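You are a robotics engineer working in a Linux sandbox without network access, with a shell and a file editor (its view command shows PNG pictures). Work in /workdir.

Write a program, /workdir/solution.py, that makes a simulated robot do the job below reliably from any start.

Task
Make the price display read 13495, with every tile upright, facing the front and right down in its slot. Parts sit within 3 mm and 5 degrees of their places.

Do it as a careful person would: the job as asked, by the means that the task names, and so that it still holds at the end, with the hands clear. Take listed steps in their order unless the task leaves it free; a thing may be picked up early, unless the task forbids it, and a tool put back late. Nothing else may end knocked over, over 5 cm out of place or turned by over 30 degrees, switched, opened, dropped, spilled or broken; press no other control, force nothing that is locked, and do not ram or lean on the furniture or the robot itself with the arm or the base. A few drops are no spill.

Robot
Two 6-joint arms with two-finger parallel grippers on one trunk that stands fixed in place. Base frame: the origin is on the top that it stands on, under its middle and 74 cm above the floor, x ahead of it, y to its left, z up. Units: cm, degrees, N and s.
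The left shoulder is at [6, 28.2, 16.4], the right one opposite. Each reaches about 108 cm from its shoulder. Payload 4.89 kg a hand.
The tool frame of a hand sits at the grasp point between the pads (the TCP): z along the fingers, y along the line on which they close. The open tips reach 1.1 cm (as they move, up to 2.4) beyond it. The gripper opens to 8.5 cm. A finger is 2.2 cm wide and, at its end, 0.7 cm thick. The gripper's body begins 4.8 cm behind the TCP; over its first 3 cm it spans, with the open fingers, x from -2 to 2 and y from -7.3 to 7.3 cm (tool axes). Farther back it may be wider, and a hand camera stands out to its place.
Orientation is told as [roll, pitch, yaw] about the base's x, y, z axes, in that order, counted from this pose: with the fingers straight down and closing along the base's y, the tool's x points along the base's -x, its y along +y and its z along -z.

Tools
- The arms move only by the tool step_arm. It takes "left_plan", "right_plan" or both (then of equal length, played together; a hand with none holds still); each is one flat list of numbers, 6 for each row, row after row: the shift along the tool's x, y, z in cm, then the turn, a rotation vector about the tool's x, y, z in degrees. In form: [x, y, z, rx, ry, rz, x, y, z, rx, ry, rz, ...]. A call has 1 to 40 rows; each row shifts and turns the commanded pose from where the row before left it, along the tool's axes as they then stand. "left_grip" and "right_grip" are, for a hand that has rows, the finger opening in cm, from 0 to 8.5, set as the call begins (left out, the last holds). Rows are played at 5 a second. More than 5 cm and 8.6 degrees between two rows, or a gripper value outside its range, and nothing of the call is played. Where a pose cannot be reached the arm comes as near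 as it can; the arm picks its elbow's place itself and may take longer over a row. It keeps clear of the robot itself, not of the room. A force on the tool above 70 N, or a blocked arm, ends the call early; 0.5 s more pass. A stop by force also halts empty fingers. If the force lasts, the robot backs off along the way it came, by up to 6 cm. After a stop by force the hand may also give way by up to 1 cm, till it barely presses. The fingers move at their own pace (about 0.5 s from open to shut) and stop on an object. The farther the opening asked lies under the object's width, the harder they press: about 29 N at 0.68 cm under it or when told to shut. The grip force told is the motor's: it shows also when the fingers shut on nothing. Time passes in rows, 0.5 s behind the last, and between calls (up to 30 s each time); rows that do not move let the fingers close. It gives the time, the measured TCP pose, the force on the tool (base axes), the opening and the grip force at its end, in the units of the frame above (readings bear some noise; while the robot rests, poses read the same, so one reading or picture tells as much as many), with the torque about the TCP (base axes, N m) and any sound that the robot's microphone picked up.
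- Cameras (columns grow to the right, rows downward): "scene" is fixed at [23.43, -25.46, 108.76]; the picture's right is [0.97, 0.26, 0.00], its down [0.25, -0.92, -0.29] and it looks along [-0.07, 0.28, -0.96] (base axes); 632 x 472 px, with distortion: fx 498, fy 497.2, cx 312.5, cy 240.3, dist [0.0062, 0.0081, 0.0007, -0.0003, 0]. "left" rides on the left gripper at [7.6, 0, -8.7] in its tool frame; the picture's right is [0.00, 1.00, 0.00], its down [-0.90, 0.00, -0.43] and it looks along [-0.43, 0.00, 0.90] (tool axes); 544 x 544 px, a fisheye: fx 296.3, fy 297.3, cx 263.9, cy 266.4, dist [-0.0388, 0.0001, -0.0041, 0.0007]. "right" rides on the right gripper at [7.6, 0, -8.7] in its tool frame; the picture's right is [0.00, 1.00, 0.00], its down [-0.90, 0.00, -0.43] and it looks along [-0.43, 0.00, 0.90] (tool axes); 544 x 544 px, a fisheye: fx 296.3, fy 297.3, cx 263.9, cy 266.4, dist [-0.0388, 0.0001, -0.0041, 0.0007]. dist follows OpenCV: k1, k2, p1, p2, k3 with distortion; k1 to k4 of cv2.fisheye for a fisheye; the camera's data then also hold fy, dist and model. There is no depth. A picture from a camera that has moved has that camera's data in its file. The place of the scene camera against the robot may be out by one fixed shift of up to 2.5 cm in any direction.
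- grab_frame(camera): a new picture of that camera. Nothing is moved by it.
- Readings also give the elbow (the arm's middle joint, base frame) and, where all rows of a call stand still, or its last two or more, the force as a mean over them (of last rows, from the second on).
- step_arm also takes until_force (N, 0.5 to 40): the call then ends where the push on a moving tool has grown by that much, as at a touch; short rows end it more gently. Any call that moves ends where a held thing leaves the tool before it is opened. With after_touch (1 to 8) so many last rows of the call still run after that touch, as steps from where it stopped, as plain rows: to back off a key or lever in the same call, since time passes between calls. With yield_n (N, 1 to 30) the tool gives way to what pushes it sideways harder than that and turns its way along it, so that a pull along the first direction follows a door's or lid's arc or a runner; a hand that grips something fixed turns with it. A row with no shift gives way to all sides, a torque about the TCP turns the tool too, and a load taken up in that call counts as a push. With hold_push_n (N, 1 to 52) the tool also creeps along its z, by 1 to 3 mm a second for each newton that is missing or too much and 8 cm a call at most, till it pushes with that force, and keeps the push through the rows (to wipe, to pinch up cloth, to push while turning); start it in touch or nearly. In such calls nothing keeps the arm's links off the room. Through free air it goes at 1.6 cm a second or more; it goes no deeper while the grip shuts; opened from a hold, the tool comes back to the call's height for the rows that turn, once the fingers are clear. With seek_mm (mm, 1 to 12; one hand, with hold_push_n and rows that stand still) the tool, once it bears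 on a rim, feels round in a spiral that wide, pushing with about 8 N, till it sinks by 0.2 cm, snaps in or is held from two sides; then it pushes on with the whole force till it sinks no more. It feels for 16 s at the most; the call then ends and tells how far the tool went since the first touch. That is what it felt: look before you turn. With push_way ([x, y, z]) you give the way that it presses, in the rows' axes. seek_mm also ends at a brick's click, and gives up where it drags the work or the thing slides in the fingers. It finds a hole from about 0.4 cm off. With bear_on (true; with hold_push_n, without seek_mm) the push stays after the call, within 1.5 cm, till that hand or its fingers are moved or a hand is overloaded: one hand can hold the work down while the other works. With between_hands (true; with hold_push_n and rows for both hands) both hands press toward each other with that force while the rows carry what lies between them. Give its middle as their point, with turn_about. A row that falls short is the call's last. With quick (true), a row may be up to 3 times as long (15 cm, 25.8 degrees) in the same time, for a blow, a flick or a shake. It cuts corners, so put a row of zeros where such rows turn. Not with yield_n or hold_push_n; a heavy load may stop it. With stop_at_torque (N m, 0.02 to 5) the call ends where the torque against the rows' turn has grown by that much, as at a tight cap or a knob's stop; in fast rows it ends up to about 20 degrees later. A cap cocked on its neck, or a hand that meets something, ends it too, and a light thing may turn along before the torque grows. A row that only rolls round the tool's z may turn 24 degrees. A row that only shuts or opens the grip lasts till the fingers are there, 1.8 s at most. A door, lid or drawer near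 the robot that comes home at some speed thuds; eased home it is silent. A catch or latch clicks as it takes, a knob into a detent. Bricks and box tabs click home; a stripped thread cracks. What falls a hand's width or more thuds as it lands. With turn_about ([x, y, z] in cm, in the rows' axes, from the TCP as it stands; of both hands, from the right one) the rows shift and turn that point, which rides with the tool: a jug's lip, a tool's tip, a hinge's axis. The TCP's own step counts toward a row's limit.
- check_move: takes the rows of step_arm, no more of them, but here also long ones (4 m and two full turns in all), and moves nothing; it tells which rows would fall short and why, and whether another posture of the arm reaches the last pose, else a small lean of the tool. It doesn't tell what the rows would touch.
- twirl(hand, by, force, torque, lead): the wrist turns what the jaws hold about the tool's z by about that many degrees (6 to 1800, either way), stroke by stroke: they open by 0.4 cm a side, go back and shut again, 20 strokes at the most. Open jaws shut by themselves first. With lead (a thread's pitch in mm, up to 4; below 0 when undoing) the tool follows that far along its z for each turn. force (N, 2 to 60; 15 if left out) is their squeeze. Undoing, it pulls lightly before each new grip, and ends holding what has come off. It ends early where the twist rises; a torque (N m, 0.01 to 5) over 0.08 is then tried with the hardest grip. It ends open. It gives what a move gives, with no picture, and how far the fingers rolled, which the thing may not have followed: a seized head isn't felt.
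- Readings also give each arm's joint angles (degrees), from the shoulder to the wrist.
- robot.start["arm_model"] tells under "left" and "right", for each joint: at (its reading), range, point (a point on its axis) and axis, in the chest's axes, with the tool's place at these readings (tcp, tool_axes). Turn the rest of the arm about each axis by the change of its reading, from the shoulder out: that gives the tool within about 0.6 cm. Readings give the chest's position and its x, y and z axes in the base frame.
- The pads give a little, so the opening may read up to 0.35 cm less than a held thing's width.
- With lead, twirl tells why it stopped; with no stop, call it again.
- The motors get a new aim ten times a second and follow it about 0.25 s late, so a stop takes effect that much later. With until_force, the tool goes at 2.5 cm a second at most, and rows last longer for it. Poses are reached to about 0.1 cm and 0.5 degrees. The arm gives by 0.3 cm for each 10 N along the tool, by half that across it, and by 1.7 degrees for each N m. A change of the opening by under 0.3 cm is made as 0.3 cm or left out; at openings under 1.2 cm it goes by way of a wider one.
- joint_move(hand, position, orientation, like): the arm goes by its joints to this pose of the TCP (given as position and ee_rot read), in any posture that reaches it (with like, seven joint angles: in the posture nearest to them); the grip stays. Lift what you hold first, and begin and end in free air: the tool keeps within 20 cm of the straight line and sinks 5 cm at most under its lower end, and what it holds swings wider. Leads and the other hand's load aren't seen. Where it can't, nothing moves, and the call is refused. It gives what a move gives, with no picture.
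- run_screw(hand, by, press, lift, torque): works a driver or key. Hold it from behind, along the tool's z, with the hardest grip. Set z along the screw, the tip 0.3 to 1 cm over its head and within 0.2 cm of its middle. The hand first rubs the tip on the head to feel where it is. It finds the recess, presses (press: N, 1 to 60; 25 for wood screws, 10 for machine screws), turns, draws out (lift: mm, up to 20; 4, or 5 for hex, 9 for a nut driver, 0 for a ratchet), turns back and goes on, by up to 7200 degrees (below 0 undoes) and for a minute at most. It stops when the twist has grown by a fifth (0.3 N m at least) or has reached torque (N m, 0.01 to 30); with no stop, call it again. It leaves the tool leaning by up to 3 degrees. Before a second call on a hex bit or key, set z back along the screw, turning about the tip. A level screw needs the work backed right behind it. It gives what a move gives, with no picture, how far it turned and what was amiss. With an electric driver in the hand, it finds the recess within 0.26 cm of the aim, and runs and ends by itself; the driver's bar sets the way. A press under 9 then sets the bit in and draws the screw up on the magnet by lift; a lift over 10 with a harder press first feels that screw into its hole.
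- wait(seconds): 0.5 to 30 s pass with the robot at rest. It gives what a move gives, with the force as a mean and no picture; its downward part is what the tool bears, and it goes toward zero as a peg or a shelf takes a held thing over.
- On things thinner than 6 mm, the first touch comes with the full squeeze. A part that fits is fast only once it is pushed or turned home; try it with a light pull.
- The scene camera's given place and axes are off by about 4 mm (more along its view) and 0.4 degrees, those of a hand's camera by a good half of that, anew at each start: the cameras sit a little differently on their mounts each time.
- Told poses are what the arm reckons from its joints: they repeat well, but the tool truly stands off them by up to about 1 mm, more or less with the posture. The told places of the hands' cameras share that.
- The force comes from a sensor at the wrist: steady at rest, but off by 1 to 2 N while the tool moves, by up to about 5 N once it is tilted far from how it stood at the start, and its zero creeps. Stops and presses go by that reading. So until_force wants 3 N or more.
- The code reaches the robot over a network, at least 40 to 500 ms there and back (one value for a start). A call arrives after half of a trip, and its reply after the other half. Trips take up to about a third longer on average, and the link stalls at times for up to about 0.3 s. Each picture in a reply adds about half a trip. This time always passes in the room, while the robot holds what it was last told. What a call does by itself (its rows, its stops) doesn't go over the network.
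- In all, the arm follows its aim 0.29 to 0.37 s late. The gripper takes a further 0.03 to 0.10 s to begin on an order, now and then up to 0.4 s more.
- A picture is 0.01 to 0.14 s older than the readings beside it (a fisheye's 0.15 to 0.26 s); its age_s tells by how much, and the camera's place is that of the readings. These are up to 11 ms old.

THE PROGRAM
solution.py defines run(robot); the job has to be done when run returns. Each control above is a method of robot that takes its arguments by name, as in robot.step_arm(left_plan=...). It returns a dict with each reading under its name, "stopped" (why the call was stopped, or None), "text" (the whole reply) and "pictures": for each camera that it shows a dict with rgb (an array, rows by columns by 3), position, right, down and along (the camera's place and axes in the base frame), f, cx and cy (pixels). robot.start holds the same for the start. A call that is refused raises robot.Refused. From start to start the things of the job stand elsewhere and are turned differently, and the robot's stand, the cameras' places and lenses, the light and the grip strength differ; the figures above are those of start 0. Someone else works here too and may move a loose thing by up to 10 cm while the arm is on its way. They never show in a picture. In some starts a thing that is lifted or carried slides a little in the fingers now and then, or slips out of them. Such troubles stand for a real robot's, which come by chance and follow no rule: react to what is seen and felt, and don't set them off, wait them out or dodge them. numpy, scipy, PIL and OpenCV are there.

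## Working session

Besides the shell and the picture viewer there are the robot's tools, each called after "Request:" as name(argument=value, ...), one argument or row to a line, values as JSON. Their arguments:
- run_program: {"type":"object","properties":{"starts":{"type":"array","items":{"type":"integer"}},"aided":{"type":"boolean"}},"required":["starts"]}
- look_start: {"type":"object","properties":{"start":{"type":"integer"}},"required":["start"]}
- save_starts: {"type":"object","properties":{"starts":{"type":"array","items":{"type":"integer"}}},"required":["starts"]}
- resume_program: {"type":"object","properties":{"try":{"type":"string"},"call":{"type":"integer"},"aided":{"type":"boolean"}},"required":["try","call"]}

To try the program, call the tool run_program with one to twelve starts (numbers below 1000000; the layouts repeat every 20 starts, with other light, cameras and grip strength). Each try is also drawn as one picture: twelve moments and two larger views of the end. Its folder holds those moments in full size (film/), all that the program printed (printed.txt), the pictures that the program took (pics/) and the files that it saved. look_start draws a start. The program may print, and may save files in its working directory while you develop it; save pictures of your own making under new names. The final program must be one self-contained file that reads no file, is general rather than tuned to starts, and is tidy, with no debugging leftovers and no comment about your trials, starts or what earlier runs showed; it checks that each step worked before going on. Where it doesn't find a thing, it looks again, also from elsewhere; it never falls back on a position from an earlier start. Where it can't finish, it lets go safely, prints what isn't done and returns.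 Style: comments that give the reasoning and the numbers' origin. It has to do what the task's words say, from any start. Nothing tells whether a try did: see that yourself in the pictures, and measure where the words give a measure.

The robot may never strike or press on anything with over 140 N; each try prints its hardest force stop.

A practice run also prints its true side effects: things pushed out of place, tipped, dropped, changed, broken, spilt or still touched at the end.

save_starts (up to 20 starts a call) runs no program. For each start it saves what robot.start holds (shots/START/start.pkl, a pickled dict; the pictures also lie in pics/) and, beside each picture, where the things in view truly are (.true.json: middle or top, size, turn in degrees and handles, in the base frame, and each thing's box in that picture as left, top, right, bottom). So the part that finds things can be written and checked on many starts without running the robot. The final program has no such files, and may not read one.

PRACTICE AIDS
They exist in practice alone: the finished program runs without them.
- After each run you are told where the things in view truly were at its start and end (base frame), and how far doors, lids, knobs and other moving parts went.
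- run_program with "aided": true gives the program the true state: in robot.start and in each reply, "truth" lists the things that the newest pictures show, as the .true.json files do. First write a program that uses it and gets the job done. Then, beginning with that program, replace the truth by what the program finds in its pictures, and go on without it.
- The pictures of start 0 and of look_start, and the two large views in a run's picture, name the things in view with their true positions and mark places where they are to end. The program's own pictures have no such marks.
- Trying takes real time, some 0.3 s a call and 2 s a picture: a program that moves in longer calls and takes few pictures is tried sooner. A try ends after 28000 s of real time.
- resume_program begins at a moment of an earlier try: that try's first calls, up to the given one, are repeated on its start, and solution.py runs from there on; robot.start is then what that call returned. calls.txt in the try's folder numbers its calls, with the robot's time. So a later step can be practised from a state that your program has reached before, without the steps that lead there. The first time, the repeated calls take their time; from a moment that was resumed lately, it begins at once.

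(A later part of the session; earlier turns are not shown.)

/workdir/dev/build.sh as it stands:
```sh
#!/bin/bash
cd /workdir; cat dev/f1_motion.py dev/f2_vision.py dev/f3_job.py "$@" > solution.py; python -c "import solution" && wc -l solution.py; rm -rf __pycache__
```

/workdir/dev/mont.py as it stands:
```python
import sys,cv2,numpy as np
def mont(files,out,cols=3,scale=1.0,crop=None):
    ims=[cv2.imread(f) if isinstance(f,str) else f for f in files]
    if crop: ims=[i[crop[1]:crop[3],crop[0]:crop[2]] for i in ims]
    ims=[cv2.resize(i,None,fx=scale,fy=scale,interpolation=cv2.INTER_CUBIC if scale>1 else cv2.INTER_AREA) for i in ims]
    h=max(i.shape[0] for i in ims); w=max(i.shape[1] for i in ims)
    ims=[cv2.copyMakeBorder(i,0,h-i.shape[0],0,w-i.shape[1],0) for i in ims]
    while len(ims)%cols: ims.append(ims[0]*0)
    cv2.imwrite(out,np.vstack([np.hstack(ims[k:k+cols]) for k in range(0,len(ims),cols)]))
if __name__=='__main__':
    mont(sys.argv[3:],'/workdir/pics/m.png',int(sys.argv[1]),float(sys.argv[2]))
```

```bash
cd /workdir && sed -n 370,730p dev/f3_job.py
```

```text
        if arm.opening < arm.width - 0.2 - 0.05 * arm.width:
            self.let_go(arm)
            raise Setback('the tile slipped out of the fingers')
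        return arrived

    @staticmethod
    def let_go(arm):
        arm.held = None
        arm.move(arm.pose, grip=arm.width + 1.6, rest=2)
        arm.move(raised(arm.pose, max(arm.pose[2], 22)), step=1.5)

    def lay_down(self, arm):
        """Set a tile on the free strip of bench before the racks, so that it tips over along that strip."""
        x, y = self.racks()
        high = CARRY_Z + 2 * HALF_TILE[2]
        arm.move(raised(arm.pose, max(arm.pose[2], high)), step=2.0)
        if self.travel(arm, pose([x + 8, y, high], 0 if arm.width == THICKNESS else -90 * arm.sign, 0)):
            arm.move(raised(arm.pose, 14))
            arm.move(raised(arm.pose, 1.5), step=0.5, until_force=TOUCH)
        self.last_seen[self.digit] = arm.point
        self.let_go(arm)

    # ---- from the rack to the slot

    def holding_pose(self, foot, place, hold):
        """The pose that has the tile upright, parallel to the display and with its foot at the place."""
        p = pose(place, self.display[2] + hold[0], hold[1])
        return pose(place - axes_of(p) @ foot, *p[3:])

    @staticmethod
    def lower_corner(foot, point, axes):
        """The corner of a held tile's foot that is on the camera's side."""
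        return point + axes @ foot + HALF_TILE[1] * unit(axes[:, 0] * [1, 1, 0])

    def showing_pose(self, foot, slot, hold):
        """A pose before the slot in which the camera sees that white corner against the display's black foot."""
        p, right = self.holding_pose(foot, self.in_slot(slot, CARRY_Z, front=2.8), hold), self.display_axes()[:, 1]
        eye, corner = p[:3] + axes_of(p) @ LENS_AT, self.lower_corner(foot, p[:3], axes_of(p))
        ground = (eye + (corner - eye) * (eye[2] - 1.4) / (eye[2] - corner[2]) - self.on_display(0, 0, 0)) @ right
        return pose(p[:3] + (np.clip(ground, -13, 13) - ground) * right, *p[3:])

    def delivery(self, slot, hold):
        """The poses that take a tile into a slot."""
        foot = foot_of(np.linalg.inv(top_frame(hold)))
        over = self.holding_pose(foot, self.in_slot(slot, CARRY_Z), hold)
        return [self.showing_pose(foot, slot, hold), over, raised(over, MOUTH_Z + TIPS)]

    def plan(self, slot):
        """The arm, hold and pose for a close look by which a racked tile gets to its slot with the most room."""
        centre, options = self.homes[PRICE[slot]], []
        for arm, hold in product(self.arms, HOLDS):
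            grasp, delivery = top_grasp(centre, np.eye(3), hold), self.delivery(slot, hold)
            lookout = pose([centre[0] + 9, centre[1], 20], *grasp[3:])
            way = [raised(grasp, 16), grasp, raised(grasp, delivery[0][2]), *delivery]
            room = self.clearance(arm, self.ways(arm, lookout)[-1] + way)[0]
            # With 2 cm to spare, an upright hand counts first, then the nearer arm.
            merit = min(room, 2) + 0.02 * hold[1] + 0.001 * room - 0.002 * np.linalg.norm(centre - arm.linkage.point[0])
            options.append((merit, room, arm, hold, lookout, way))
        for _, room, arm, hold, lookout, way in sorted(options, key=lambda option: -option[0]):
            if room > -1:
                self.park(self.other(arm))
                if arm.can_follow(self.route(arm, lookout)[2] + way):
                    return arm, hold, lookout
        raise Setback(f'no arm has room to bring tile {PRICE[slot]} to its slot')

    def take_from_rack(self, slot):
        digit = PRICE[slot]
        arm, hold, lookout = self.plan(slot)
        if not self.travel(arm, lookout, grip=3.0):
            raise Setback('the arm did not get to the rack')
        centre, axes = self.inspect(arm, digit)
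        # The pads stand a leaning tile up about its seat in the rack, 4.1 cm under its middle.
        self.homes[digit] = centre - [4.1 * axes[0, 2], 0, 0]
        if abs(axes[1, 2]) < np.radians(1.5):       # so little is the picture's error: the rack's floor is level
            axes = turn(UP, np.degrees(np.arctan2(-axes[0, 1], axes[1, 1])))
        grasp = top_grasp(self.homes[digit], axes, hold)
        if not (arm.move(raised(grasp, 16)) and arm.move(grasp, step=0.6, until_force=8)):
            arm.move(raised(arm.pose, 20))
            raise Setback('the fingers met something on their way to the tile')
        self.close_on(arm, frame(centre, axes), THICKNESS, raised(grasp, 20))
        self.carry(arm, raised(arm.pose, arm.pose[2] + 2.5), step=1.0)      # gently, till it is out of the rack
        return arm, hold

    def sight_foot(self, arm, slot, hold, height_known):
        """Go to the showing pose and correct the held tile's place, for it may have slid. Gives the view."""
        show = self.showing_pose(foot_of(arm.held), slot, hold)
        self.carry(arm, raised(arm.pose, max(show[2], arm.pose[2])), show, step=3.0, rest=2)
        self.racked.discard(PRICE[slot])    # only now: a tile that slips while it is lifted drops back into its rack
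        view, mount = self.look(arm), self.mounts[arm.side]
        corner = self.lower_corner(foot_of(arm.held), arm.point, arm.axes)
        drop = find_corner(view, mount, corner)
        # The picture gives only a ray to the corner. A tile slides downward, unless a touch has told its height.
        ray = corner - drop * UP - view.eye(mount)
        arm.held[:3, 3] += drop * arm.axes.T @ (height_known * ray / ray[2] - UP)
        return view

    def insert(self, slot, arm, hold):
        """Lower a held tile into its slot and let go. False, with the tile still held, if the slot is not there."""
        def foot_at(z):
            return self.holding_pose(foot_of(arm.held), self.in_slot(slot, z, *offset), hold)

        for attempt, offset in enumerate(SEARCH):
            if attempt < 2:
                view = self.sight_foot(arm, slot, hold, height_known=attempt > 0)
                if not self.refit_display([view]):
                    break
                self.carry(arm, foot_at(CARRY_Z), foot_at(16.5), step=2.0)
            if self.carry(arm, foot_at(MOUTH_Z + 1.2), step=0.5, rest=2, until_force=TOUCH):
                # A last look from nearly the pose of the entry takes out the arm's error in that posture.
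                if not self.refit_display([view, self.look(arm)]):
                    break
                self.carry(arm, foot_at(MOUTH_Z + 0.8), rest=1)
                if self.carry(arm, foot_at(MOUTH_Z - 1.4), step=0.2, until_force=TOUCH):
                    lowest = raised(arm.pose, MOUTH_Z + 0.25 + tips_height(hold[1]))
                    self.carry(arm, lowest, step=0.4, until_force=TOUCH + 2)
                    self.let_go(arm)
                    return True
            # The foot rests on the slot's rim, which tells how far it is under the fingers.
            self.carry(arm, arm.pose, rest=2)
            arm.held[:3, 3] -= ((arm.point + arm.axes @ foot_of(arm.held))[2] - MOUTH_Z) * arm.axes.T @ UP
            self.carry(arm, raised(arm.pose, arm.pose[2] + 1.2))
        self.carry(arm, raised(arm.pose, foot_at(CARRY_Z)[2]), step=2.0)
        return False

    def press_home(self, slot):
        """Press a tile that stands proud down into its slot with the shut fingers."""
        top = self.in_slot(slot, FLOOR_Z + 2 * HALF_TILE[2] + TIPS)
        goals = [pose(top + (self.heights[slot] + 2) * UP, self.display[2] + flip, 0) for flip in (0, -180)]
        arm, goal = max(product(self.arms, goals), key=lambda option: self.route(*option)[0])
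        if not self.travel(arm, raised(goal, max(goal[2], 24)), grip=0):
            raise Setback('no arm reaches the tile that stands proud')
        arm.move(goal, step=2.0)
        arm.move(raised(goal, top[2] - 0.3), step=0.3, until_force=2 * TOUCH)
        arm.move(raised(goal, 24), step=1.5)

    # ---- a tile that has fallen

    def holds(self, arm, slot):
        """The holds in which this arm has room to put a tile into the slot, those with room to spare first."""
        rooms = {}
        for hold in HOLDS:
            delivery = self.delivery(slot, hold)
            rooms[hold] = self.clearance(arm, [raised(delivery[0], 36), *delivery], from_ready=True)[0]
        return sorted((hold for hold in HOLDS if rooms[hold] > -1), key=lambda hold: -min(rooms[hold], 1))

    @staticmethod
    def gap(points, obstacles):
        return np.min([box_gap(points, *box[1:]) for box in obstacles], axis=0)

    def hand_gap(self, tool, width, obstacles):
        """The hand's room in a grasp, and on the last 9 cm of its way there with 1.2 cm more opening."""
        gaps = []
        for opening, backs in ((width, [0]), (width + 1.2, [0, 1.5, 3.5, 6, 9])):
            balls = hand_balls(opening)
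            points = np.array([(balls[:, :3] - back * UP) @ tool[:3, :3].T + tool[:3, 3] for back in backs])
            # The tips may graze the bench.
            gaps.append((np.minimum(points[..., 2] + 0.15, self.gap(points, obstacles)) - balls[:, 3]).min())
        return min(gaps)

    def plan_pickup(self, slot, tile):
        """The arm, way (high, near, grasp, lifted) and width of the best grasp that has room; None if none has."""
        obstacles, holds, options = self.obstacles(), {arm: self.holds(arm, slot) for arm in self.arms}, []
        for merit, grasp, width in loose_grasps():
            tool = tile @ grasp
            # A hand that is flatter than 35 degrees has its wrist too near the bench.
            gap = self.hand_gap(tool, width, obstacles) if tool[2, 2] < -0.57 else 0
            for arm in self.arms if gap > 0.1 else ():
                direct = hold_of(np.linalg.inv(grasp), holds[arm]) is not None
                nearer = 0.001 * np.sign(arm.sign * tile[1, 3])
                options.append((merit + min(gap, 0.6) - 0.3 * tool[2, 2] + 0.5 * direct + nearer, arm, tool, width))
        for _, arm, tool, width in sorted(options, key=lambda option: -option[0]):
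            grasp = arm.pose_at(tool)
            way = [raised(advanced(grasp, -9), 24), advanced(grasp, -9), grasp, raised(grasp, 26)]
            room, _, approach = self.route(arm, *way)
            if room > 0:
                self.park(self.other(arm))
                if arm.can_follow(approach + way):
                    return arm, way, width
        return None

    def free_slides(self, tile, obstacles):
        """Straight slides, the shortest first, that bring a lying tile to where a finger fits in all round it."""
        grid = np.array([[0, y, z, 1] for y in np.linspace(-2.6, 2.6, 7) for z in np.linspace(-4.7, 4.7, 11)])
        face = (grid @ tile.T)[:, :3] + HALF_TILE[0] * UP
        for distance, heading in product((3, 6, 10, 15, 20, 26), range(0, 360, 15)):
            steps = np.linspace(0, distance, 2 * distance + 1)[:, None] * turn(UP, self.display[2] + heading)[:, 0]
            end = (face + steps[-1]) * [1, 1, 0]
            on_bench = np.all(np.abs(end[:, 0] - self.racks()[0] + 3) < 15)     # it ends 15 cm before the racks
            if on_bench and self.gap(end, obstacles).min() > 2.5:
                if self.gap(face + steps[2:, None], obstacles).min() > 0.1:
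                    yield steps

    def draw_clear(self, tile):
        """Draw a tile that lies too near something out into the open, under the shut fingertips."""
        obstacles = self.obstacles()
        for steps in self.free_slides(tile, obstacles) if abs(tile[2, 0]) > 0.7 else ():
            for lean, yaw, arm in product((0, -20), range(-180, 180, 45), self.arms):
                start = advanced(pose(tile[:3, 3] + 0.5 * UP, yaw * arm.sign, lean), -TIPS)
                end = pose(start[:3] + steps[-1], *start[3:])
                way = [raised(start, 24), raised(start, start[2] + 3), start, end, raised(end, 24)]
                roomy = all(self.hand_gap(frame(start[:3] + s, axes_of(start)), 0, obstacles) > 0.4 for s in steps[::3])
                if roomy and self.route(arm, *way)[0] > 0 and self.travel(arm, way[0], grip=0):
                    arm.move(way[1], step=2.0)
                    arm.move(raised(start, start[2] - 1.5), step=0.3, until_force=TOUCH)
                    arm.move(raised(end, arm.pose[2]), step=0.7, rest=2, hold_push_n=TOUCH)
                    self.last_seen[self.digit] = arm.point
                    arm.move(raised(arm.pose, 24), step=2.0)
                    return

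    def meet(self, arm, visit):
        """Hold the tile out over the bench, and bring the other hand to 8 cm short of a frame given in the tile's.

        Gives that hand's pose in the frame, or None if the hands have no room for it.
        """
        guest, relative = self.other(arm), arm.held @ visit
        if relative[2, 2] > 0.6:        # from nearly the same side
            return None
        self.park(guest)
        # The hands form a V, each on its own side; if they are in line, the holder's camera is on top.
        across, down = unit(UP - relative[:3, 2]), unit(UP + relative[:3, 2] - [0.05, 0, 0])
        for swing, ahead in product((0, 25, -25, 50, -50), (5, 12)):
            wanted = [turn(UP, swing) @ [0, -arm.sign, 0], -UP]
            axes = Rotation.align_vectors(wanted, [across, down], [100, 1])[0].as_matrix()
            tool = frame([self.racks()[0] + ahead, 0, 28] - axes @ arm.held[:3, 3], axes)
            goal = guest.pose_at(tool @ relative)
            room, joints, way = self.route(arm, arm.pose_at(tool))
            if room > 0:
                room, _, guest_way = self.route(guest, advanced(goal, -8), idle_joints=joints)
                if room > 0 and arm.can_follow(way) and self.carry(arm, *way, step=3.0, rest=2):
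                    if guest.can_follow(guest_way + [goal]) and guest.move(*guest_way, grip=3.0):
                        return goal
                    self.park(guest)
        return None

    def read_held(self, arm, digit):
        """Find a held tile's front and top with the other hand's camera."""
        guest = self.other(arm)
        visit = frame([6, 0, 9], np.diag([1, -1, -1]))      # the camera, 19 cm off, has the face between its fingers
        # The face that lay underneath is tried first.
        for turned in sorted(ALIKE, key=lambda turned: (arm.held @ turned)[2, :3] @ [-1, 0, 0.1]):
            goal = self.meet(arm, turned @ visit)
            if goal is not None and guest.move(goal, rest=2):
                read, tile = read_tile([self.look(guest)], self.mounts, arm.tool @ arm.held)
                guest.move(advanced(goal, -8))
                if read == digit:
                    arm.held = np.linalg.inv(arm.tool) @ tile
                    return
        raise Setback(f'the tile in the hand does not show a {digit}')

    def pass_on(self, arm, slot):
        """The other hand takes the tile: by the top if it can, else by the foot or side, which frees the top."""
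        guest = self.other(arm)
        visits = [top_frame(hold) for hold in self.holds(guest, slot)]
        visits += [turned @ top_frame(HOLDS[0]) for turned in ALIKE[1:3]] + [turned @ SIDE_GRASP for turned in ALIKE]
        for visit in visits:
            goal = self.meet(arm, visit)
            if goal is None:
                continue
            guest.move(advanced(goal, -4.5))
            self.carry(arm, arm.pose)
            if guest.move(goal, step=0.5, until_force=TOUCH + 1):
                self.close_on(guest, arm.tool @ arm.held, THICKNESS, advanced(goal, -8))
                arm.held = None
                arm.move(arm.pose, grip=arm.width + 1.6, rest=2)
                arm.move(advanced(arm.pose, -10), step=2.0)
                self.park(arm)
                return guest
            guest.move(advanced(goal, -8))
        raise Setback('the hands cannot pass the tile on')

    def bring(self, arm, slot):
        """Pass a held tile on till it is in a hold that suits its slot, and carry it there. Three passes suffice."""
        for _ in range(4):
            hold = hold_of(arm.held, self.holds(arm, slot))
            if hold is not None:
                self.park(self.other(arm))
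                self.carry(arm, *self.route(arm, self.showing_pose(foot_of(arm.held), slot, hold))[2], step=3.0)
                return arm, hold
            arm = self.pass_on(arm, slot)
        raise Setback(f'no arm has room to bring tile {PRICE[slot]} to its slot')

    def take_fallen(self, slot):
        digit = PRICE[slot]
        tile, read = self.seek_loose(digit, self.last_seen.get(digit, self.homes[digit]))
        self.last_seen[digit], pickup = tile[:3, 3], self.plan_pickup(slot, tile)
        if pickup is None:
            self.draw_clear(tile)
            raise Setback(f'the fingers had no room beside tile {digit}')
        arm, (high, near, grasp, lifted), width = pickup
        if not (self.travel(arm, high, grip=width + 1.2) and arm.move(near, advanced(grasp, -5), step=2.0)):
            raise Setback('the arm did not get to the fallen tile')
        # An edge is only 4 mm high, so the tips feel for the bench under it.
        if not arm.move(advanced(grasp, 0.8 if width == WIDTH else 0), step=0.3, until_force=TOUCH):
            arm.move(advanced(arm.pose, -0.1), rest=1)
        self.close_on(arm, tile, width, near)
        self.carry(arm, raised(arm.pose, arm.pose[2] + 2.5), step=0.6)
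        self.carry(arm, raised(arm.pose, lifted[2]), step=2.0)
        if not read:
            self.read_held(arm, digit)
        return self.bring(arm, slot)

    # ---- all of it

    def place(self, slot):
        digit = self.digit = PRICE[slot]
        for _, front in SURVEYS:
            if digit not in self.homes:
                self.note_tiles(self.survey(self.arms, front))
        if digit not in self.homes:
            raise Setback(f'tile {digit} is not to be seen')
        try:
            arm, hold = self.take_from_rack(slot) if digit in self.racked else self.take_fallen(slot)
            if not self.insert(slot, arm, hold):
                self.find_display([arm])        # someone may have moved it
                if not self.insert(slot, *self.bring(arm, slot)):
                    raise Setback(f'tile {digit} did not find its slot')
            self.heights[slot] = np.inf         # in the slot, but not yet seen to be down
        finally:
            for arm in self.arms:
                if arm.held is not None:
                    self.lay_down(arm)

    def undone(self):
        """The slots whose tile is not seen to be down. 2 mm of the 3 allowed leave one for the picture's error."""
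        return [slot for slot in range(len(PRICE)) if self.heights.get(slot, np.inf) > 0.2]

    def attempt(self, step, *arguments):
        try:
            step(*arguments)
            return True
        except (Setback, self.robot.Refused) as why:
            print('Setback:', why)
            return False

    def work(self):
        for arm in sorted(self.arms, key=lambda arm: arm.point[1] * arm.sign):      # the one nearer the middle first
            arm.move(arm.ready, arm.parked)
        if not any(self.attempt(self.calibrate) for _ in range(3)):
            return
        tries = [0] * len(PRICE)
        while self.attempt(self.read_display):
            slots = [slot for slot in self.undone() if tries[slot] < TRIES]
            if not slots:
                return
            slot = min(slots, key=lambda slot: tries[slot] // 4)    # a hard one waits for the others in between
            tries[slot] += 1
            self.attempt(self.press_home if slot in self.heights else self.place, slot)


def run(robot):
    job = Job(robot)
    job.work()
    for arm in job.arms:
        job.attempt(job.park, arm)
    missing = [PRICE[slot] for slot in job.undone()]
    print(f'Not done: the digits {missing} are not seen to be down in their slots.' if missing else 'Done.')
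```

```bash
cd /workdir && cat dev/trace.py dev/e_hook.py dev/rsum.py
```

```text
import pickle, sys
def log(*a): print(*a, file=open('log.txt', 'a'))
np.set_printoptions(suppress=True, linewidth=200)
def _caller():
    f = sys._getframe(2)
    while f.f_code.co_name in ('carry', 'travel', '<listcomp>', '<genexpr>', '_w', 'view_display', 'survey'): f = f.f_back
    return f.f_code.co_name
def _wrap(owner, name, after):
    inner = owner[name] if isinstance(owner, dict) else getattr(owner, name)
    def _w(*a, **k):
        r = inner(*a, **k)
        after(r, _caller(), *a, **k)
        return r
    if isinstance(owner, dict): owner[name] = _w
    else: setattr(owner, name, _w)
_last = {}
_wrap(Arm, 'read', lambda r, c, arm, reply: _last.update(reply=reply))
def _moved(r, c, arm, *way, **k):
    q = _last['reply']
    log('move', arm.side, c, way[-1].round(2), '->', arm.point, q[arm.side + '_ee_rot'], 'F', q[arm.side + '_force'], 'op', arm.opening, 't', q['clock'], (q['stopped'] or '')[:40], 'MISS' if not r and not q['stopped'] else '', q.get('sound', ''))
    if c == 'insert' and not r and k.get('until_force') == TOUCH: log('BLOCKED')
    if c == 'draw_clear' and 'hold_push_n' in k: log('=== drag')
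_wrap(Arm, 'move', _moved)
def _look(self, arm):
    r = self.robot.grab_frame(camera=arm.side)
    tag = {'view_spot': 'lost', 'face_display': 'read', 'sight_foot': 'front', 'insert': 'hover', 'calibrate': 'cal', 'read_held': 'turn'}.get(sys._getframe(1).f_code.co_name) or (lambda: _caller())()
    pic = dict(r['pictures'][arm.side]); pic['rgb'] = cv2.imencode('.png', pic['rgb'])[1]
    pickle.dump(dict(tag=tag, side=arm.side, pic=pic, truth=r.get('truth'), point=arm.point, axes=arm.axes, pose=arm.pose, opening=arm.opening), open('shots.pkl', 'ab'))
    return View(arm.side, r['pictures'][arm.side], arm.point, arm.axes, arm.opening)
Workplace.look = _look
G = globals()
_wrap(G, 'fit', lambda r, c, v, m, g, *a: log('calibrated', r[0].round(2), round(r[1], 2), len(v)) if c == 'calibrate' else log('refit', (r[0] - g).round(2), r[0].round(2), 'share', round(r[1], 2)) if c == 'refit_display' else None)
_wrap(G, 'seek_display', lambda r, c, *a: log('seek', round(r[0], 2), r[1]))
_wrap(G, 'find_corner', lambda r, c, *a: log('drop', round(r, 2)))
_wrap(G, 'fit_tile', lambda r, c, *a: log('fitted', round(r[0], 2), r[1].round(1)) if r[0] > 0.6 else None)
_wrap(G, 'read_tile', lambda r, c, *a: log('read tile', r[0]))
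_wrap(G, 'align_digit', lambda r, c, v, m, d, *a: log('inspect', d, round(r[2], 2), r[0].round(2), Rotation.from_matrix(r[1]).as_rotvec(degrees=True).round(1)) if c == 'inspect' else None)
_wrap(Workplace, 'note_tiles', lambda r, c, j, v: log('tiles', {d: h.round(1).tolist() for d, h in j.homes.items()}))
_wrap(Workplace, 'read_display', lambda r, c, j: log('heights', {s: round(float(h), 2) for s, h in j.heights.items()}))
_wrap(Workplace, 'seek_loose', lambda r, c, j, d, s: log('found', d if r[1] else None, r[0][:3].T.round(2).tolist()))
_wrap(Job, 'plan', lambda r, c, j, s: log('=== plan', s, r[0].side, r[1]))
_wrap(Job, 'plan_pickup', lambda r, c, j, s, t: r and log('=== pickup', r[0].side, r[1][2].round(1), r[2]))
_wrap(Job, 'pass_on', lambda r, c, j, a, s: log('passed', r.side, r.held[:3].T.round(1).tolist()))
_wrap(Job, 'meet', lambda r, c, j, a, v: log('meet', c, None if r is None else r.round()))
_wrap(Job, 'insert', lambda r, c, *a: log('lowered' if r else 'NOT IN'))
_wrap(Job, 'lay_down', lambda r, c, *a: log('put back'))
_wrap(Job, 'press_home', lambda r, c, *a: log('pressed'))
def _setback(self, why):
    Exception.__init__(self, why); log('SETBACK', why)
Setback.__init__ = _setback

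_sight = Job.sight_foot
def _dropping(self, arm, slot, hold, height_known):
    if not hasattr(self, 'dropped'):
        self.dropped, self.rng = set(), np.random.default_rng(int(abs(self.display[0]) * 1000) + SEED)
        self.slots = self.rng.choice(5, COUNT, replace=False)
    if slot not in self.dropped and slot in self.slots and len(self.heights) == slot:
        self.dropped.add(slot)
        show = self.showing_pose(foot_of(arm.held), slot, hold); top = raised(arm.pose, show[2])
        way = between(arm.pose, top, 3, 8) + between(top, show, 3, 8)
        k = self.rng.integers(2, len(way) - 1)
        self.carry(arm, *way[:k], step=3.1)
        arm.move(*way[k:k + 3], step=3.1, grip=1.0, rest=1)
        log('DROP', PRICE[slot], arm.point, k, len(way))
        self.carry(arm, arm.pose, grip=0.0, rest=2)
    return _sight(self, arm, slot, hold, height_known)
Job.sight_foot = _dropping
SEED, COUNT, TRIES = 1, 2, 6
import sys,glob,re,os,math
for d in sorted(glob.glob(f'/workdir/runs/{sys.argv[1]}_start*'),key=lambda d:int(d.split('start')[1])):
    L=open(d+'/log.txt').read().split('\n'); out=''; nv=0
    for i,l in enumerate(L):
        if l.startswith('DROP'): out+='\n  L%d drop '%i+l[5]+': '
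        elif l.startswith('SETBACK') and 'slipped' in l: out+='s@%d '%i
        elif l.startswith('SETBACK') and 'does not stand' in l: pass
        elif l.startswith('SETBACK'): out+='!'+l[8:40].replace('the ','')+'@%d! '%i
        elif l.startswith('move') and ' view_spot ' in l and ' 70. ' not in l: nv+=1
        elif l.startswith('found'):
            A=eval(l[l.index('['):])
            out+='F%d(%s z%.1f tilt%d roll%d) '%(nv,l.split()[1][0],A[3][2],math.degrees(math.acos(min(1,abs(A[2][2])))),math.degrees(math.asin(min(1,abs(A[1][2]))))); nv=0
        elif l.startswith('=== pickup'): out+='P'+l.split(']')[1].split()[0]+' '
        elif l.startswith('=== drag'): out+='DRAG '
        elif l.startswith('passed'): out+='pass '
        elif l.startswith('lowered'): out+='ok '
        elif l.startswith('NOT IN'): out+='NOTIN '
        elif l.startswith('BLOCKED'): out+='B '
        elif l.startswith('put back'): out+='LAY '
        elif l.startswith('pressed'): out+='PRESS '
        elif 'MISS' in l and 'draw_clear' not in l: out+='MISS@%d '%i
    sh=[float(l.split()[-1]) for l in L if l.startswith('refit')]; cal=[l.split()[-2] for l in L if l.startswith('calibrated')]
    print(d.split('start')[-1],open(d+'/printed.txt').read().strip().split('\n')[-1][:24],'cal',*cal,'min',min(sh[1:] or [0]),'|',out.strip())
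```

```bash
cd /workdir && dev/build.sh dev/trace.py dev/e_hook.py
```

```text
1397 solution.py
```

Request:
run_program(
  starts=[40,41,42,43,44,45,46,47],
  aided=true,
)

```text
start 40: the program ran to its end; ended at 655 s after 253 calls; force stops 1, the hardest at 70 N; side effects: none; picture: runs/016_start40/film.png
truly, at the start (base frame, cm): price display middle [15.5, 3.9, 6.2], turned 98.0 degrees; digit one tile middle [33.8, 14.7, 5.8], turned 90.0 degrees; digit three tile middle [34.2, 37.2, 5.8], turned 90.0 degrees; digit four tile middle [34.2, -12.3, 5.8], turned 90.0 degrees; digit nine tile middle [34.2, -27.3, 5.8], turned 90.0 degrees; digit five tile middle [33.8, 29.7, 5.8], turned 90.0 degrees; digit eight tile middle [33.8, 22.2, 5.8], turned 90.0 degrees; digit two tile middle [34.2, -19.8, 5.8], turned 90.0 degrees; digit seven tile middle [33.8, -4.7, 5.8], turned 90.0 degrees
truly, at the end (base frame, cm): price display middle [15.5, 3.9, 6.2], turned 98.0 degrees; digit one tile middle [17.1, -6.0, 10.0], turned 98.0 degrees; digit three tile middle [16.3, 0.3, 10.0], turned 98.0 degrees; digit four tile middle [15.3, 6.4, 10.0], turned 98.0 degrees; digit nine tile middle [14.5, 12.8, 10.0], turned 98.0 degrees; digit five tile middle [13.6, 19.0, 10.0], turned 98.0 degrees
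Setback: the tile slipped out of the fingers
Setback: the tile slipped out of the fingers
Setback: tile 5 does not stand in its rack
Setback: the tile slipped out of the fingers
Setback: the tile slipped out of the fingers
Setback: the tile slipped out of the fingers
Done.

start 41: the program ran to its end; ended at 440 s after 168 calls; force stops 0; side effects: none; picture: runs/016_start41/film.png
truly, at the start (base frame, cm): price display middle [23.6, 7.0, 6.2], turned 91.0 degrees; digit one tile middle [33.8, 19.7, 5.8], turned 90.0 degrees; digit three tile middle [34.2, 42.2, 5.8], turned 90.0 degrees; digit four tile middle [34.2, -7.3, 5.8], turned 90.0 degrees; digit nine tile middle [34.2, -22.3, 5.8], turned 90.0 degrees; digit five tile middle [33.8, 34.7, 5.8], turned 90.0 degrees; digit seven tile middle [33.8, 0.3, 5.8], turned 90.0 degrees; digit two tile middle [34.2, -14.8, 5.8], turned 90.0 degrees; digit eight tile middle [33.8, 27.2, 5.8], turned 90.0 degrees
truly, at the end (base frame, cm): price display middle [23.6, 7.0, 6.2], turned 91.0 degrees; digit one tile middle [24.0, -3.1, 10.0], turned 91.0 degrees; digit three tile middle [30.7, 20.4, 2.1], turned 1.0 degrees; digit four tile middle [23.8, 9.6, 10.0], turned 91.0 degrees; digit nine tile middle [23.6, 15.9, 10.0], turned 91.0 degrees; digit five tile middle [23.5, 22.3, 10.0], turned 91.0 degrees
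Setback: the tile slipped out of the fingers
Setback: tile 3 does not stand in its rack
Setback: the fingers had no room beside tile 3
Setback: the fingers had no room beside tile 3
Setback: the fingers had no room beside tile 3
Setback: the fingers had no room beside tile 3
Not done: the digits [3] are not seen to be down in their slots.

start 42: the program ran to its end; ended at 441 s after 187 calls; force stops 0; side effects: none; picture: runs/016_start42/film.png
truly, at the start (base frame, cm): price display middle [20.3, 4.8, 6.2], turned 94.0 degrees; digit one tile middle [33.8, 19.7, 5.8], turned 90.0 degrees; digit three tile middle [34.2, 42.2, 5.8], turned 90.0 degrees; digit four tile middle [34.2, -7.3, 5.8], turned 90.0 degrees; digit nine tile middle [34.2, -22.3, 5.8], turned 90.0 degrees; digit five tile middle [33.8, 34.7, 5.8], turned 90.0 degrees; digit seven tile middle [33.8, 0.3, 5.8], turned 90.0 degrees; digit two tile middle [34.2, -14.8, 5.8], turned 90.0 degrees; digit eight tile middle [33.8, 27.2, 5.8], turned 90.0 degrees
truly, at the end (base frame, cm): price display middle [20.3, 4.8, 6.2], turned 94.0 degrees; digit one tile middle [21.1, -5.1, 10.0], turned 94.0 degrees; digit three tile middle [20.8, 1.2, 10.0], turned 94.0 degrees; digit four tile middle [20.4, 7.5, 10.0], turned 94.0 degrees; digit nine tile middle [20.0, 13.8, 10.0], turned 94.0 degrees; digit five tile middle [19.6, 20.0, 10.0], turned 94.0 degrees
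Setback: the tile slipped out of the fingers
Setback: the tile slipped out of the fingers
Setback: tile 3 does not stand in its rack
Done.

start 43: the program ran to its end; ended at 1068 s after 310 calls; force stops 0; side effects: none; picture: runs/016_start43/film.png
truly, at the start (base frame, cm): price display middle [18.3, 3.1, 6.2], turned 103.0 degrees; digit one tile middle [33.8, 14.7, 5.8], turned 90.0 degrees; digit three tile middle [34.2, 37.2, 5.8], turned 90.0 degrees; digit four tile middle [34.2, -12.3, 5.8], turned 90.0 degrees; digit nine tile middle [34.2, -27.3, 5.8], turned 90.0 degrees; digit five tile middle [33.8, 29.7, 5.8], turned 90.0 degrees; digit two tile middle [34.2, -19.8, 5.8], turned 90.0 degrees; digit seven tile middle [33.8, -4.7, 5.8], turned 90.0 degrees
truly, at the end (base frame, cm): price display middle [18.3, 3.1, 6.2], turned 103.0 degrees; digit one tile middle [20.9, -6.6, 10.0], turned 103.0 degrees; digit three tile middle [19.4, -0.4, 10.0], turned 103.0 degrees; digit four tile middle [17.9, 5.8, 10.0], turned 103.0 degrees; digit nine tile middle [28.6, -7.1, 2.9], turned 94.0 degrees; digit five tile middle [15.1, 18.1, 10.0], turned 103.0 degrees
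Setback: the tile slipped out of the fingers
Setback: the tile slipped out of the fingers
Setback: tile 9 does not stand in its rack
Setback: tile 9 is not to be seen
Setback: the fingers did not close on the tile
Setback: the fingers did not close on the tile
Setback: the fingers did not close on the tile
Not done: the digits [9] are not seen to be down in their slots.

start 44: the program ran to its end; ended at 649 s after 218 calls; force stops 0; side effects: none; picture: runs/016_start44/film.png
truly, at the start (base frame, cm): price display middle [16.9, 13.1, 6.2], turned 95.0 degrees; digit one tile middle [33.8, 24.7, 5.8], turned 90.0 degrees; digit three tile middle [34.2, 47.2, 5.8], turned 90.0 degrees; digit four tile middle [34.2, -2.3, 5.8], turned 90.0 degrees; digit nine tile middle [34.2, -17.3, 5.8], turned 90.0 degrees; digit five tile middle [33.8, 39.7, 5.8], turned 90.0 degrees; digit seven tile middle [33.8, 5.3, 5.8], turned 90.0 degrees; digit two tile middle [34.2, -9.8, 5.8], turned 90.0 degrees; digit eight tile middle [33.8, 32.2, 5.8], turned 90.0 degrees
truly, at the end (base frame, cm): price display middle [16.9, 13.1, 6.2], turned 95.0 degrees; digit one tile middle [18.0, 3.1, 10.0], turned 95.0 degrees; digit three tile middle [17.5, 9.5, 10.0], turned 95.0 degrees; digit four tile middle [16.9, 15.8, 10.0], turned 95.0 degrees; digit nine tile middle [16.4, 22.0, 10.0], turned 95.0 degrees; digit five tile middle [15.9, 28.3, 10.0], turned 95.0 degrees
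Setback: the tile slipped out of the fingers
Setback: tile 1 does not stand in its rack
Setback: the tile slipped out of the fingers
Setback: tile 3 does not stand in its rack
Done.

start 45: the program ran to its end; ended at 527 s after 197 calls; force stops 0; side effects: none; picture: runs/016_start45/film.png
truly, at the start (base frame, cm): price display middle [24.4, -1.2, 6.2], turned 77.0 degrees; digit one tile middle [38.8, 9.7, 5.8], turned 90.0 degrees; digit three tile middle [39.2, 32.2, 5.8], turned 90.0 degrees; digit four tile middle [39.2, -17.3, 5.8], turned 90.0 degrees; digit nine tile middle [39.2, -32.3, 5.8], turned 90.0 degrees; digit five tile middle [38.8, 24.7, 5.8], turned 90.0 degrees; digit eight tile middle [38.8, 17.2, 5.8], turned 90.0 degrees; digit two tile middle [39.2, -24.8, 5.8], turned 90.0 degrees; digit seven tile middle [38.8, -9.7, 5.8], turned 90.0 degrees
truly, at the end (base frame, cm): price display middle [24.4, -1.2, 6.2], turned 77.0 degrees; digit one tile middle [22.3, -11.1, 10.0], turned 77.0 degrees; digit three tile middle [35.9, 15.6, 2.2], turned 0.0 degrees; digit four tile middle [25.2, 1.2, 10.0], turned 77.0 degrees; digit nine tile middle [26.7, 7.4, 10.0], turned 77.0 degrees; digit five tile middle [28.1, 13.6, 10.0], turned 77.0 degrees
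Setback: the tile slipped out of the fingers
Setback: tile 3 does not stand in its rack
Setback: the fingers had no room beside tile 3
Setback: the fingers had no room beside tile 3
Setback: the fingers had no room beside tile 3
Setback: the fingers had no room beside tile 3
Not done: the digits [3] are not seen to be down in their slots.

start 46: the program ran to its end; ended at 640 s after 253 calls; force stops 0; side effects: none; picture: runs/016_start46/film.png
truly, at the start (base frame, cm): price display middle [28.9, 1.5, 6.2], turned 81.0 degrees; digit one tile middle [43.8, 14.7, 5.8], turned 90.0 degrees; digit three tile middle [44.2, 37.2, 5.8], turned 90.0 degrees; digit four tile middle [44.2, -12.3, 5.8], turned 90.0 degrees; digit nine tile middle [44.2, -27.3, 5.8], turned 90.0 degrees; digit five tile middle [43.8, 29.7, 5.8], turned 90.0 degrees; digit two tile middle [44.2, -19.8, 5.8], turned 90.0 degrees; digit seven tile middle [43.8, -4.7, 5.8], turned 90.0 degrees; digit eight tile middle [43.8, 22.2, 5.8], turned 90.0 degrees
truly, at the end (base frame, cm): price display middle [28.9, 1.5, 6.2], turned 81.0 degrees; digit one tile middle [27.6, -8.4, 10.0], turned 81.0 degrees; digit three tile middle [28.6, -2.2, 10.0], turned 81.0 degrees; digit four tile middle [29.6, 4.0, 10.0], turned 81.0 degrees; digit nine tile middle [30.6, 10.2, 10.0], turned 81.0 degrees; digit five tile middle [31.5, 16.5, 10.0], turned 81.0 degrees
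Setback: the tile slipped out of the fingers
Setback: tile 1 does not stand in its rack
Setback: the tile slipped out of the fingers
Setback: the tile slipped out of the fingers
Done.

start 47: the program ran to its end; ended at 479 s after 213 calls; force stops 0; side effects: none; picture: runs/016_start47/film.png
truly, at the start (base frame, cm): price display middle [23.8, 1.9, 6.2], turned 76.0 degrees; digit one tile middle [38.8, 9.7, 5.8], turned 90.0 degrees; digit three tile middle [39.2, 32.2, 5.8], turned 90.0 degrees; digit four tile middle [39.2, -17.3, 5.8], turned 90.0 degrees; digit nine tile middle [39.2, -32.3, 5.8], turned 90.0 degrees; digit five tile middle [38.8, 24.7, 5.8], turned 90.0 degrees; digit two tile middle [39.2, -24.8, 5.8], turned 90.0 degrees; digit seven tile middle [38.8, -9.7, 5.8], turned 90.0 degrees; digit eight tile middle [38.8, 17.2, 5.8], turned 90.0 degrees
truly, at the end (base frame, cm): price display middle [23.8, 1.9, 6.2], turned 76.0 degrees; digit one tile middle [21.4, -7.9, 10.0], turned 76.0 degrees; digit three tile middle [23.1, -1.8, 10.0], turned 75.0 degrees; digit four tile middle [24.6, 4.4, 10.0], turned 76.0 degrees; digit nine tile middle [26.2, 10.5, 10.0], turned 76.0 degrees; digit five tile middle [27.8, 16.6, 10.0], turned 76.0 degrees
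Setback: the tile slipped out of the fingers
Setback: the tile slipped out of the fingers
Setback: the tile slipped out of the fingers
Setback: the tile slipped out of the fingers
Setback: tile 9 does not stand in its rack
Done.
```

```bash
cd /workdir && python dev/rsum.py 016; grep -n "70\|force" runs/016_start40/log.txt | grep -i "force\|stop" | head -20; cat dev/t_loose.py; cat dev/vlib.py
```

```text
40 Done. cal 0.87 min 0.58 | ok ok ok 
  L99 drop 9: s@103 ok 
  L139 drop 5: s@143 F4(N z0.2 tilt90 roll0) P5.7 s@177 F4(N z0.2 tilt90 roll0) P5.7 s@206 F4(N z0.2 tilt90 roll0) P5.7 s@235 F4(N z0.2 tilt90 roll0) P5.7 pass ok
41 Not done: the digits [3] cal 0.85 min 0.6 | ok 
  L54 drop 3: s@58 F4(N z2.0 tilt90 roll40) !fingers had no room beside t@80! F4(N z2.0 tilt90 roll40) !fingers had no room beside t@96! ok ok ok F4(N z2.0 tilt89 roll40) !fingers had no room beside t@180! F4(N z2.0 tilt90 roll40) !fingers had no room beside t@195!
42 Done. cal 0.85 min 0.7 | s@33 ok 
  L68 drop 3: s@72 F4(N z0.2 tilt90 roll0) P5.7 pass ok ok ok ok
43 Not done: the digits [9] cal 0.86 min 0.7 | ok s@55 ok ok 
  L113 drop 9: s@117 !tile 9 is not to be seen@176! F35(N z8.0 tilt79 roll71) P0.4 !fingers did not close on the@202! ok F7(N z4.0 tilt84 roll47) P5.7 !fingers did not close on the@248! F18(N z3.8 tilt78 roll75) P0.4 !fingers did not close on the@285!
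44 Done. cal 0.87 min 0.63 | L32 drop 1: s@36 F7(1 z6.5 tilt11 roll9) P0.4 ok 
  L93 drop 3: s@97 F4(N z1.7 tilt74 roll4) P5.7 pass ok ok ok ok
45 Not done: the digits [3] cal 0.83 min 0.58 | ok 
  L54 drop 3: s@58 F8(N z2.3 tilt90 roll45) !fingers had no room beside t@96! F8(N z2.3 tilt90 roll44) !fingers had no room beside t@123! ok ok ok F8(N z2.2 tilt90 roll42) !fingers had no room beside t@212! F4(N z2.3 tilt90 roll44) !fingers had no room beside t@227!
46 Done. cal 0.87 min 0.56 | L32 drop 1: s@36 F4(N z0.2 tilt90 roll0) P5.7 pass s@91 F4(N z0.2 tilt90 roll0) P5.7 pass s@146 ok ok ok ok F4(1 z1.1 tilt80 roll1) P5.7 pass ok
47 Done. cal 0.83 min 0.7 | L32 drop 1: s@36 ok s@72 ok s@109 ok 
  L144 drop 9: s@148 F4(N z1.8 tilt70 roll1) P5.7 pass ok ok
171:move left take_fallen [  24.59   18.28    1.26 -194.02    0.      0.  ] -> [24.63 18.25  1.66] [0.0, 0.0, 166.2] F [0.5, -0.2, 1.7] op 6.91 t 400.2 stopped in row 20 (left hand): the force  
199:move left take_fallen [  24.89   18.05    1.26 -193.78    0.      0.  ] -> [24.89 18.04  1.65] [0.1, -0.2, 166.4] F [0.0, -0.8, 2.2] op 6.91 t 452.0 stopped in row 20 (left hand): the force  
201:move left close_on [  24.89   18.05    1.74 -193.78    0.      0.  ] -> [24.91 18.04  2.  ] [0.1, -0.2, 166.4] F [0.2, -0.6, 0.4] op 5.72 t 454.8 stopped in row 2 (left hand): the force   
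230:move left take_fallen [  25.38   10.99    1.26 -167.99    0.      0.  ] -> [25.38 10.9   1.68] [0.0, -0.1, -168.2] F [0.4, 0.0, 1.2] op 6.91 t 506.4 stopped in row 20 (left hand): the force  
257:move left take_fallen [  25.35   10.86    1.26 -168.29    0.      0.  ] -> [25.38 10.83  1.66] [0.0, -0.2, -168.5] F [0.0, 0.1, 1.4] op 6.91 t 559.6 stopped in row 20 (left hand): the force  
from vlib import *
import re
names={1:'one',3:'three',4:'four',9:'nine',5:'five',2:'two',7:'seven',8:'eight'}
num=lambda t:np.array([float(v) for v in re.findall(r'-?\d+\.?\d*(?:e[-+]\d+)?',t)])
def setup(run):
    cal=num(open(f'/workdir/runs/{run}/log.txt').read().split('calibrated')[1].split(']')[0])
    return load(run),cal[:3],dict(left=cal[3:9],right=cal[9:15])
def draw(im,v,mount,c,A,col):
    P=np.array([c+A@(HALF_TILE*[0,a,b]) for a,b in ((1,1),(-1,1),(-1,-1),(1,-1),(1,1))])
    P=np.concatenate([np.linspace(a,b,6) for a,b in zip(P,P[1:])])
    cv2.polylines(im,[(v.pixels(P,mount)*16).astype(np.int32)],False,col,1,cv2.LINE_AA,4)
if __name__=='__main__':
  for st in (2,3,6,7,13,15,18,29):
    S,disp,M=setup(f'011_start{st}'); A=[s for s in S if s['tag']=='all']; V=[view(s) for s in A]
    T={}
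    for s in A: T.update(s['T'])
    t0=time.time(); C=[p for v in V for p in tile_shaped(v,M[v.side])]; t1=time.time()
    others=[(HAND,)+b[1:] for b in display_boxes(disp)]
    print(st,len(V),len(C),round(t1-t0,1))
    for k,t in T.items():
        if 'tile' in k and (t.get('tilt',0)>5 or abs(t['centre'][2]-5.8)>.2):
            near=sorted(C,key=lambda p:np.linalg.norm(p[0]-t['centre']))[:4]
            t0=time.time();R=[fit_tile(V,M,*p,others) for p in near]
            b=max(R,key=lambda r:r[0])
            print('   ',k[6:-5],t['centre'],t.get('tilt'),'| nearest',[round(np.linalg.norm(p[0]-t['centre']),1) for p in near],'share',[round(r[0],2) for r in R],'err',(b[1]-t['centre']).round(2),'tilt',round(np.degrees(np.arccos(abs(b[2][2,2])))),round((time.time()-t0)/4,2))
import sys; sys.path.insert(0,'/workdir/dev')
import numpy as np, cv2, pickle, time
from scipy.ndimage import gaussian_filter, gaussian_filter1d, maximum_filter1d
np.set_printoptions(suppress=True,linewidth=170,precision=3)
from cam import load,label,bright,grid
from mont import mont
def log(*a): pass
exec(open('/workdir/dev/p_motion.py').read()); exec(open('/workdir/dev/p_vision.py').read())
def view(s,camera=False):
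    if camera:
        p=s['pic']; A=np.array([p['right'],p['down'],p['along']]).T@LENS_AXES.T
        return View(s['side'],p,p['position']-A@LENS_AT,A,s['opening'])
    return View(s['side'],s['pic'],s['point'],s['axes'],s['opening'])
RUNS=[f'007_start{i}' for i in range(10)]+[f'008_start{i}' for i in (0,1,4,10,11,12,13,14)]+['005_start4','005_start16']
def tiles_truth(T,grow=0.0):
    out=[]
    for k,t in T.items():
        if 'tile' in k:
            h=np.array([2.85,.2,5])+grow if t['size'][2]>5 else np.array(t['size'])/2
            out.append((WHITE,np.array(t['centre']),turn(UP,t['yaw']),-h,h))
    return out
```

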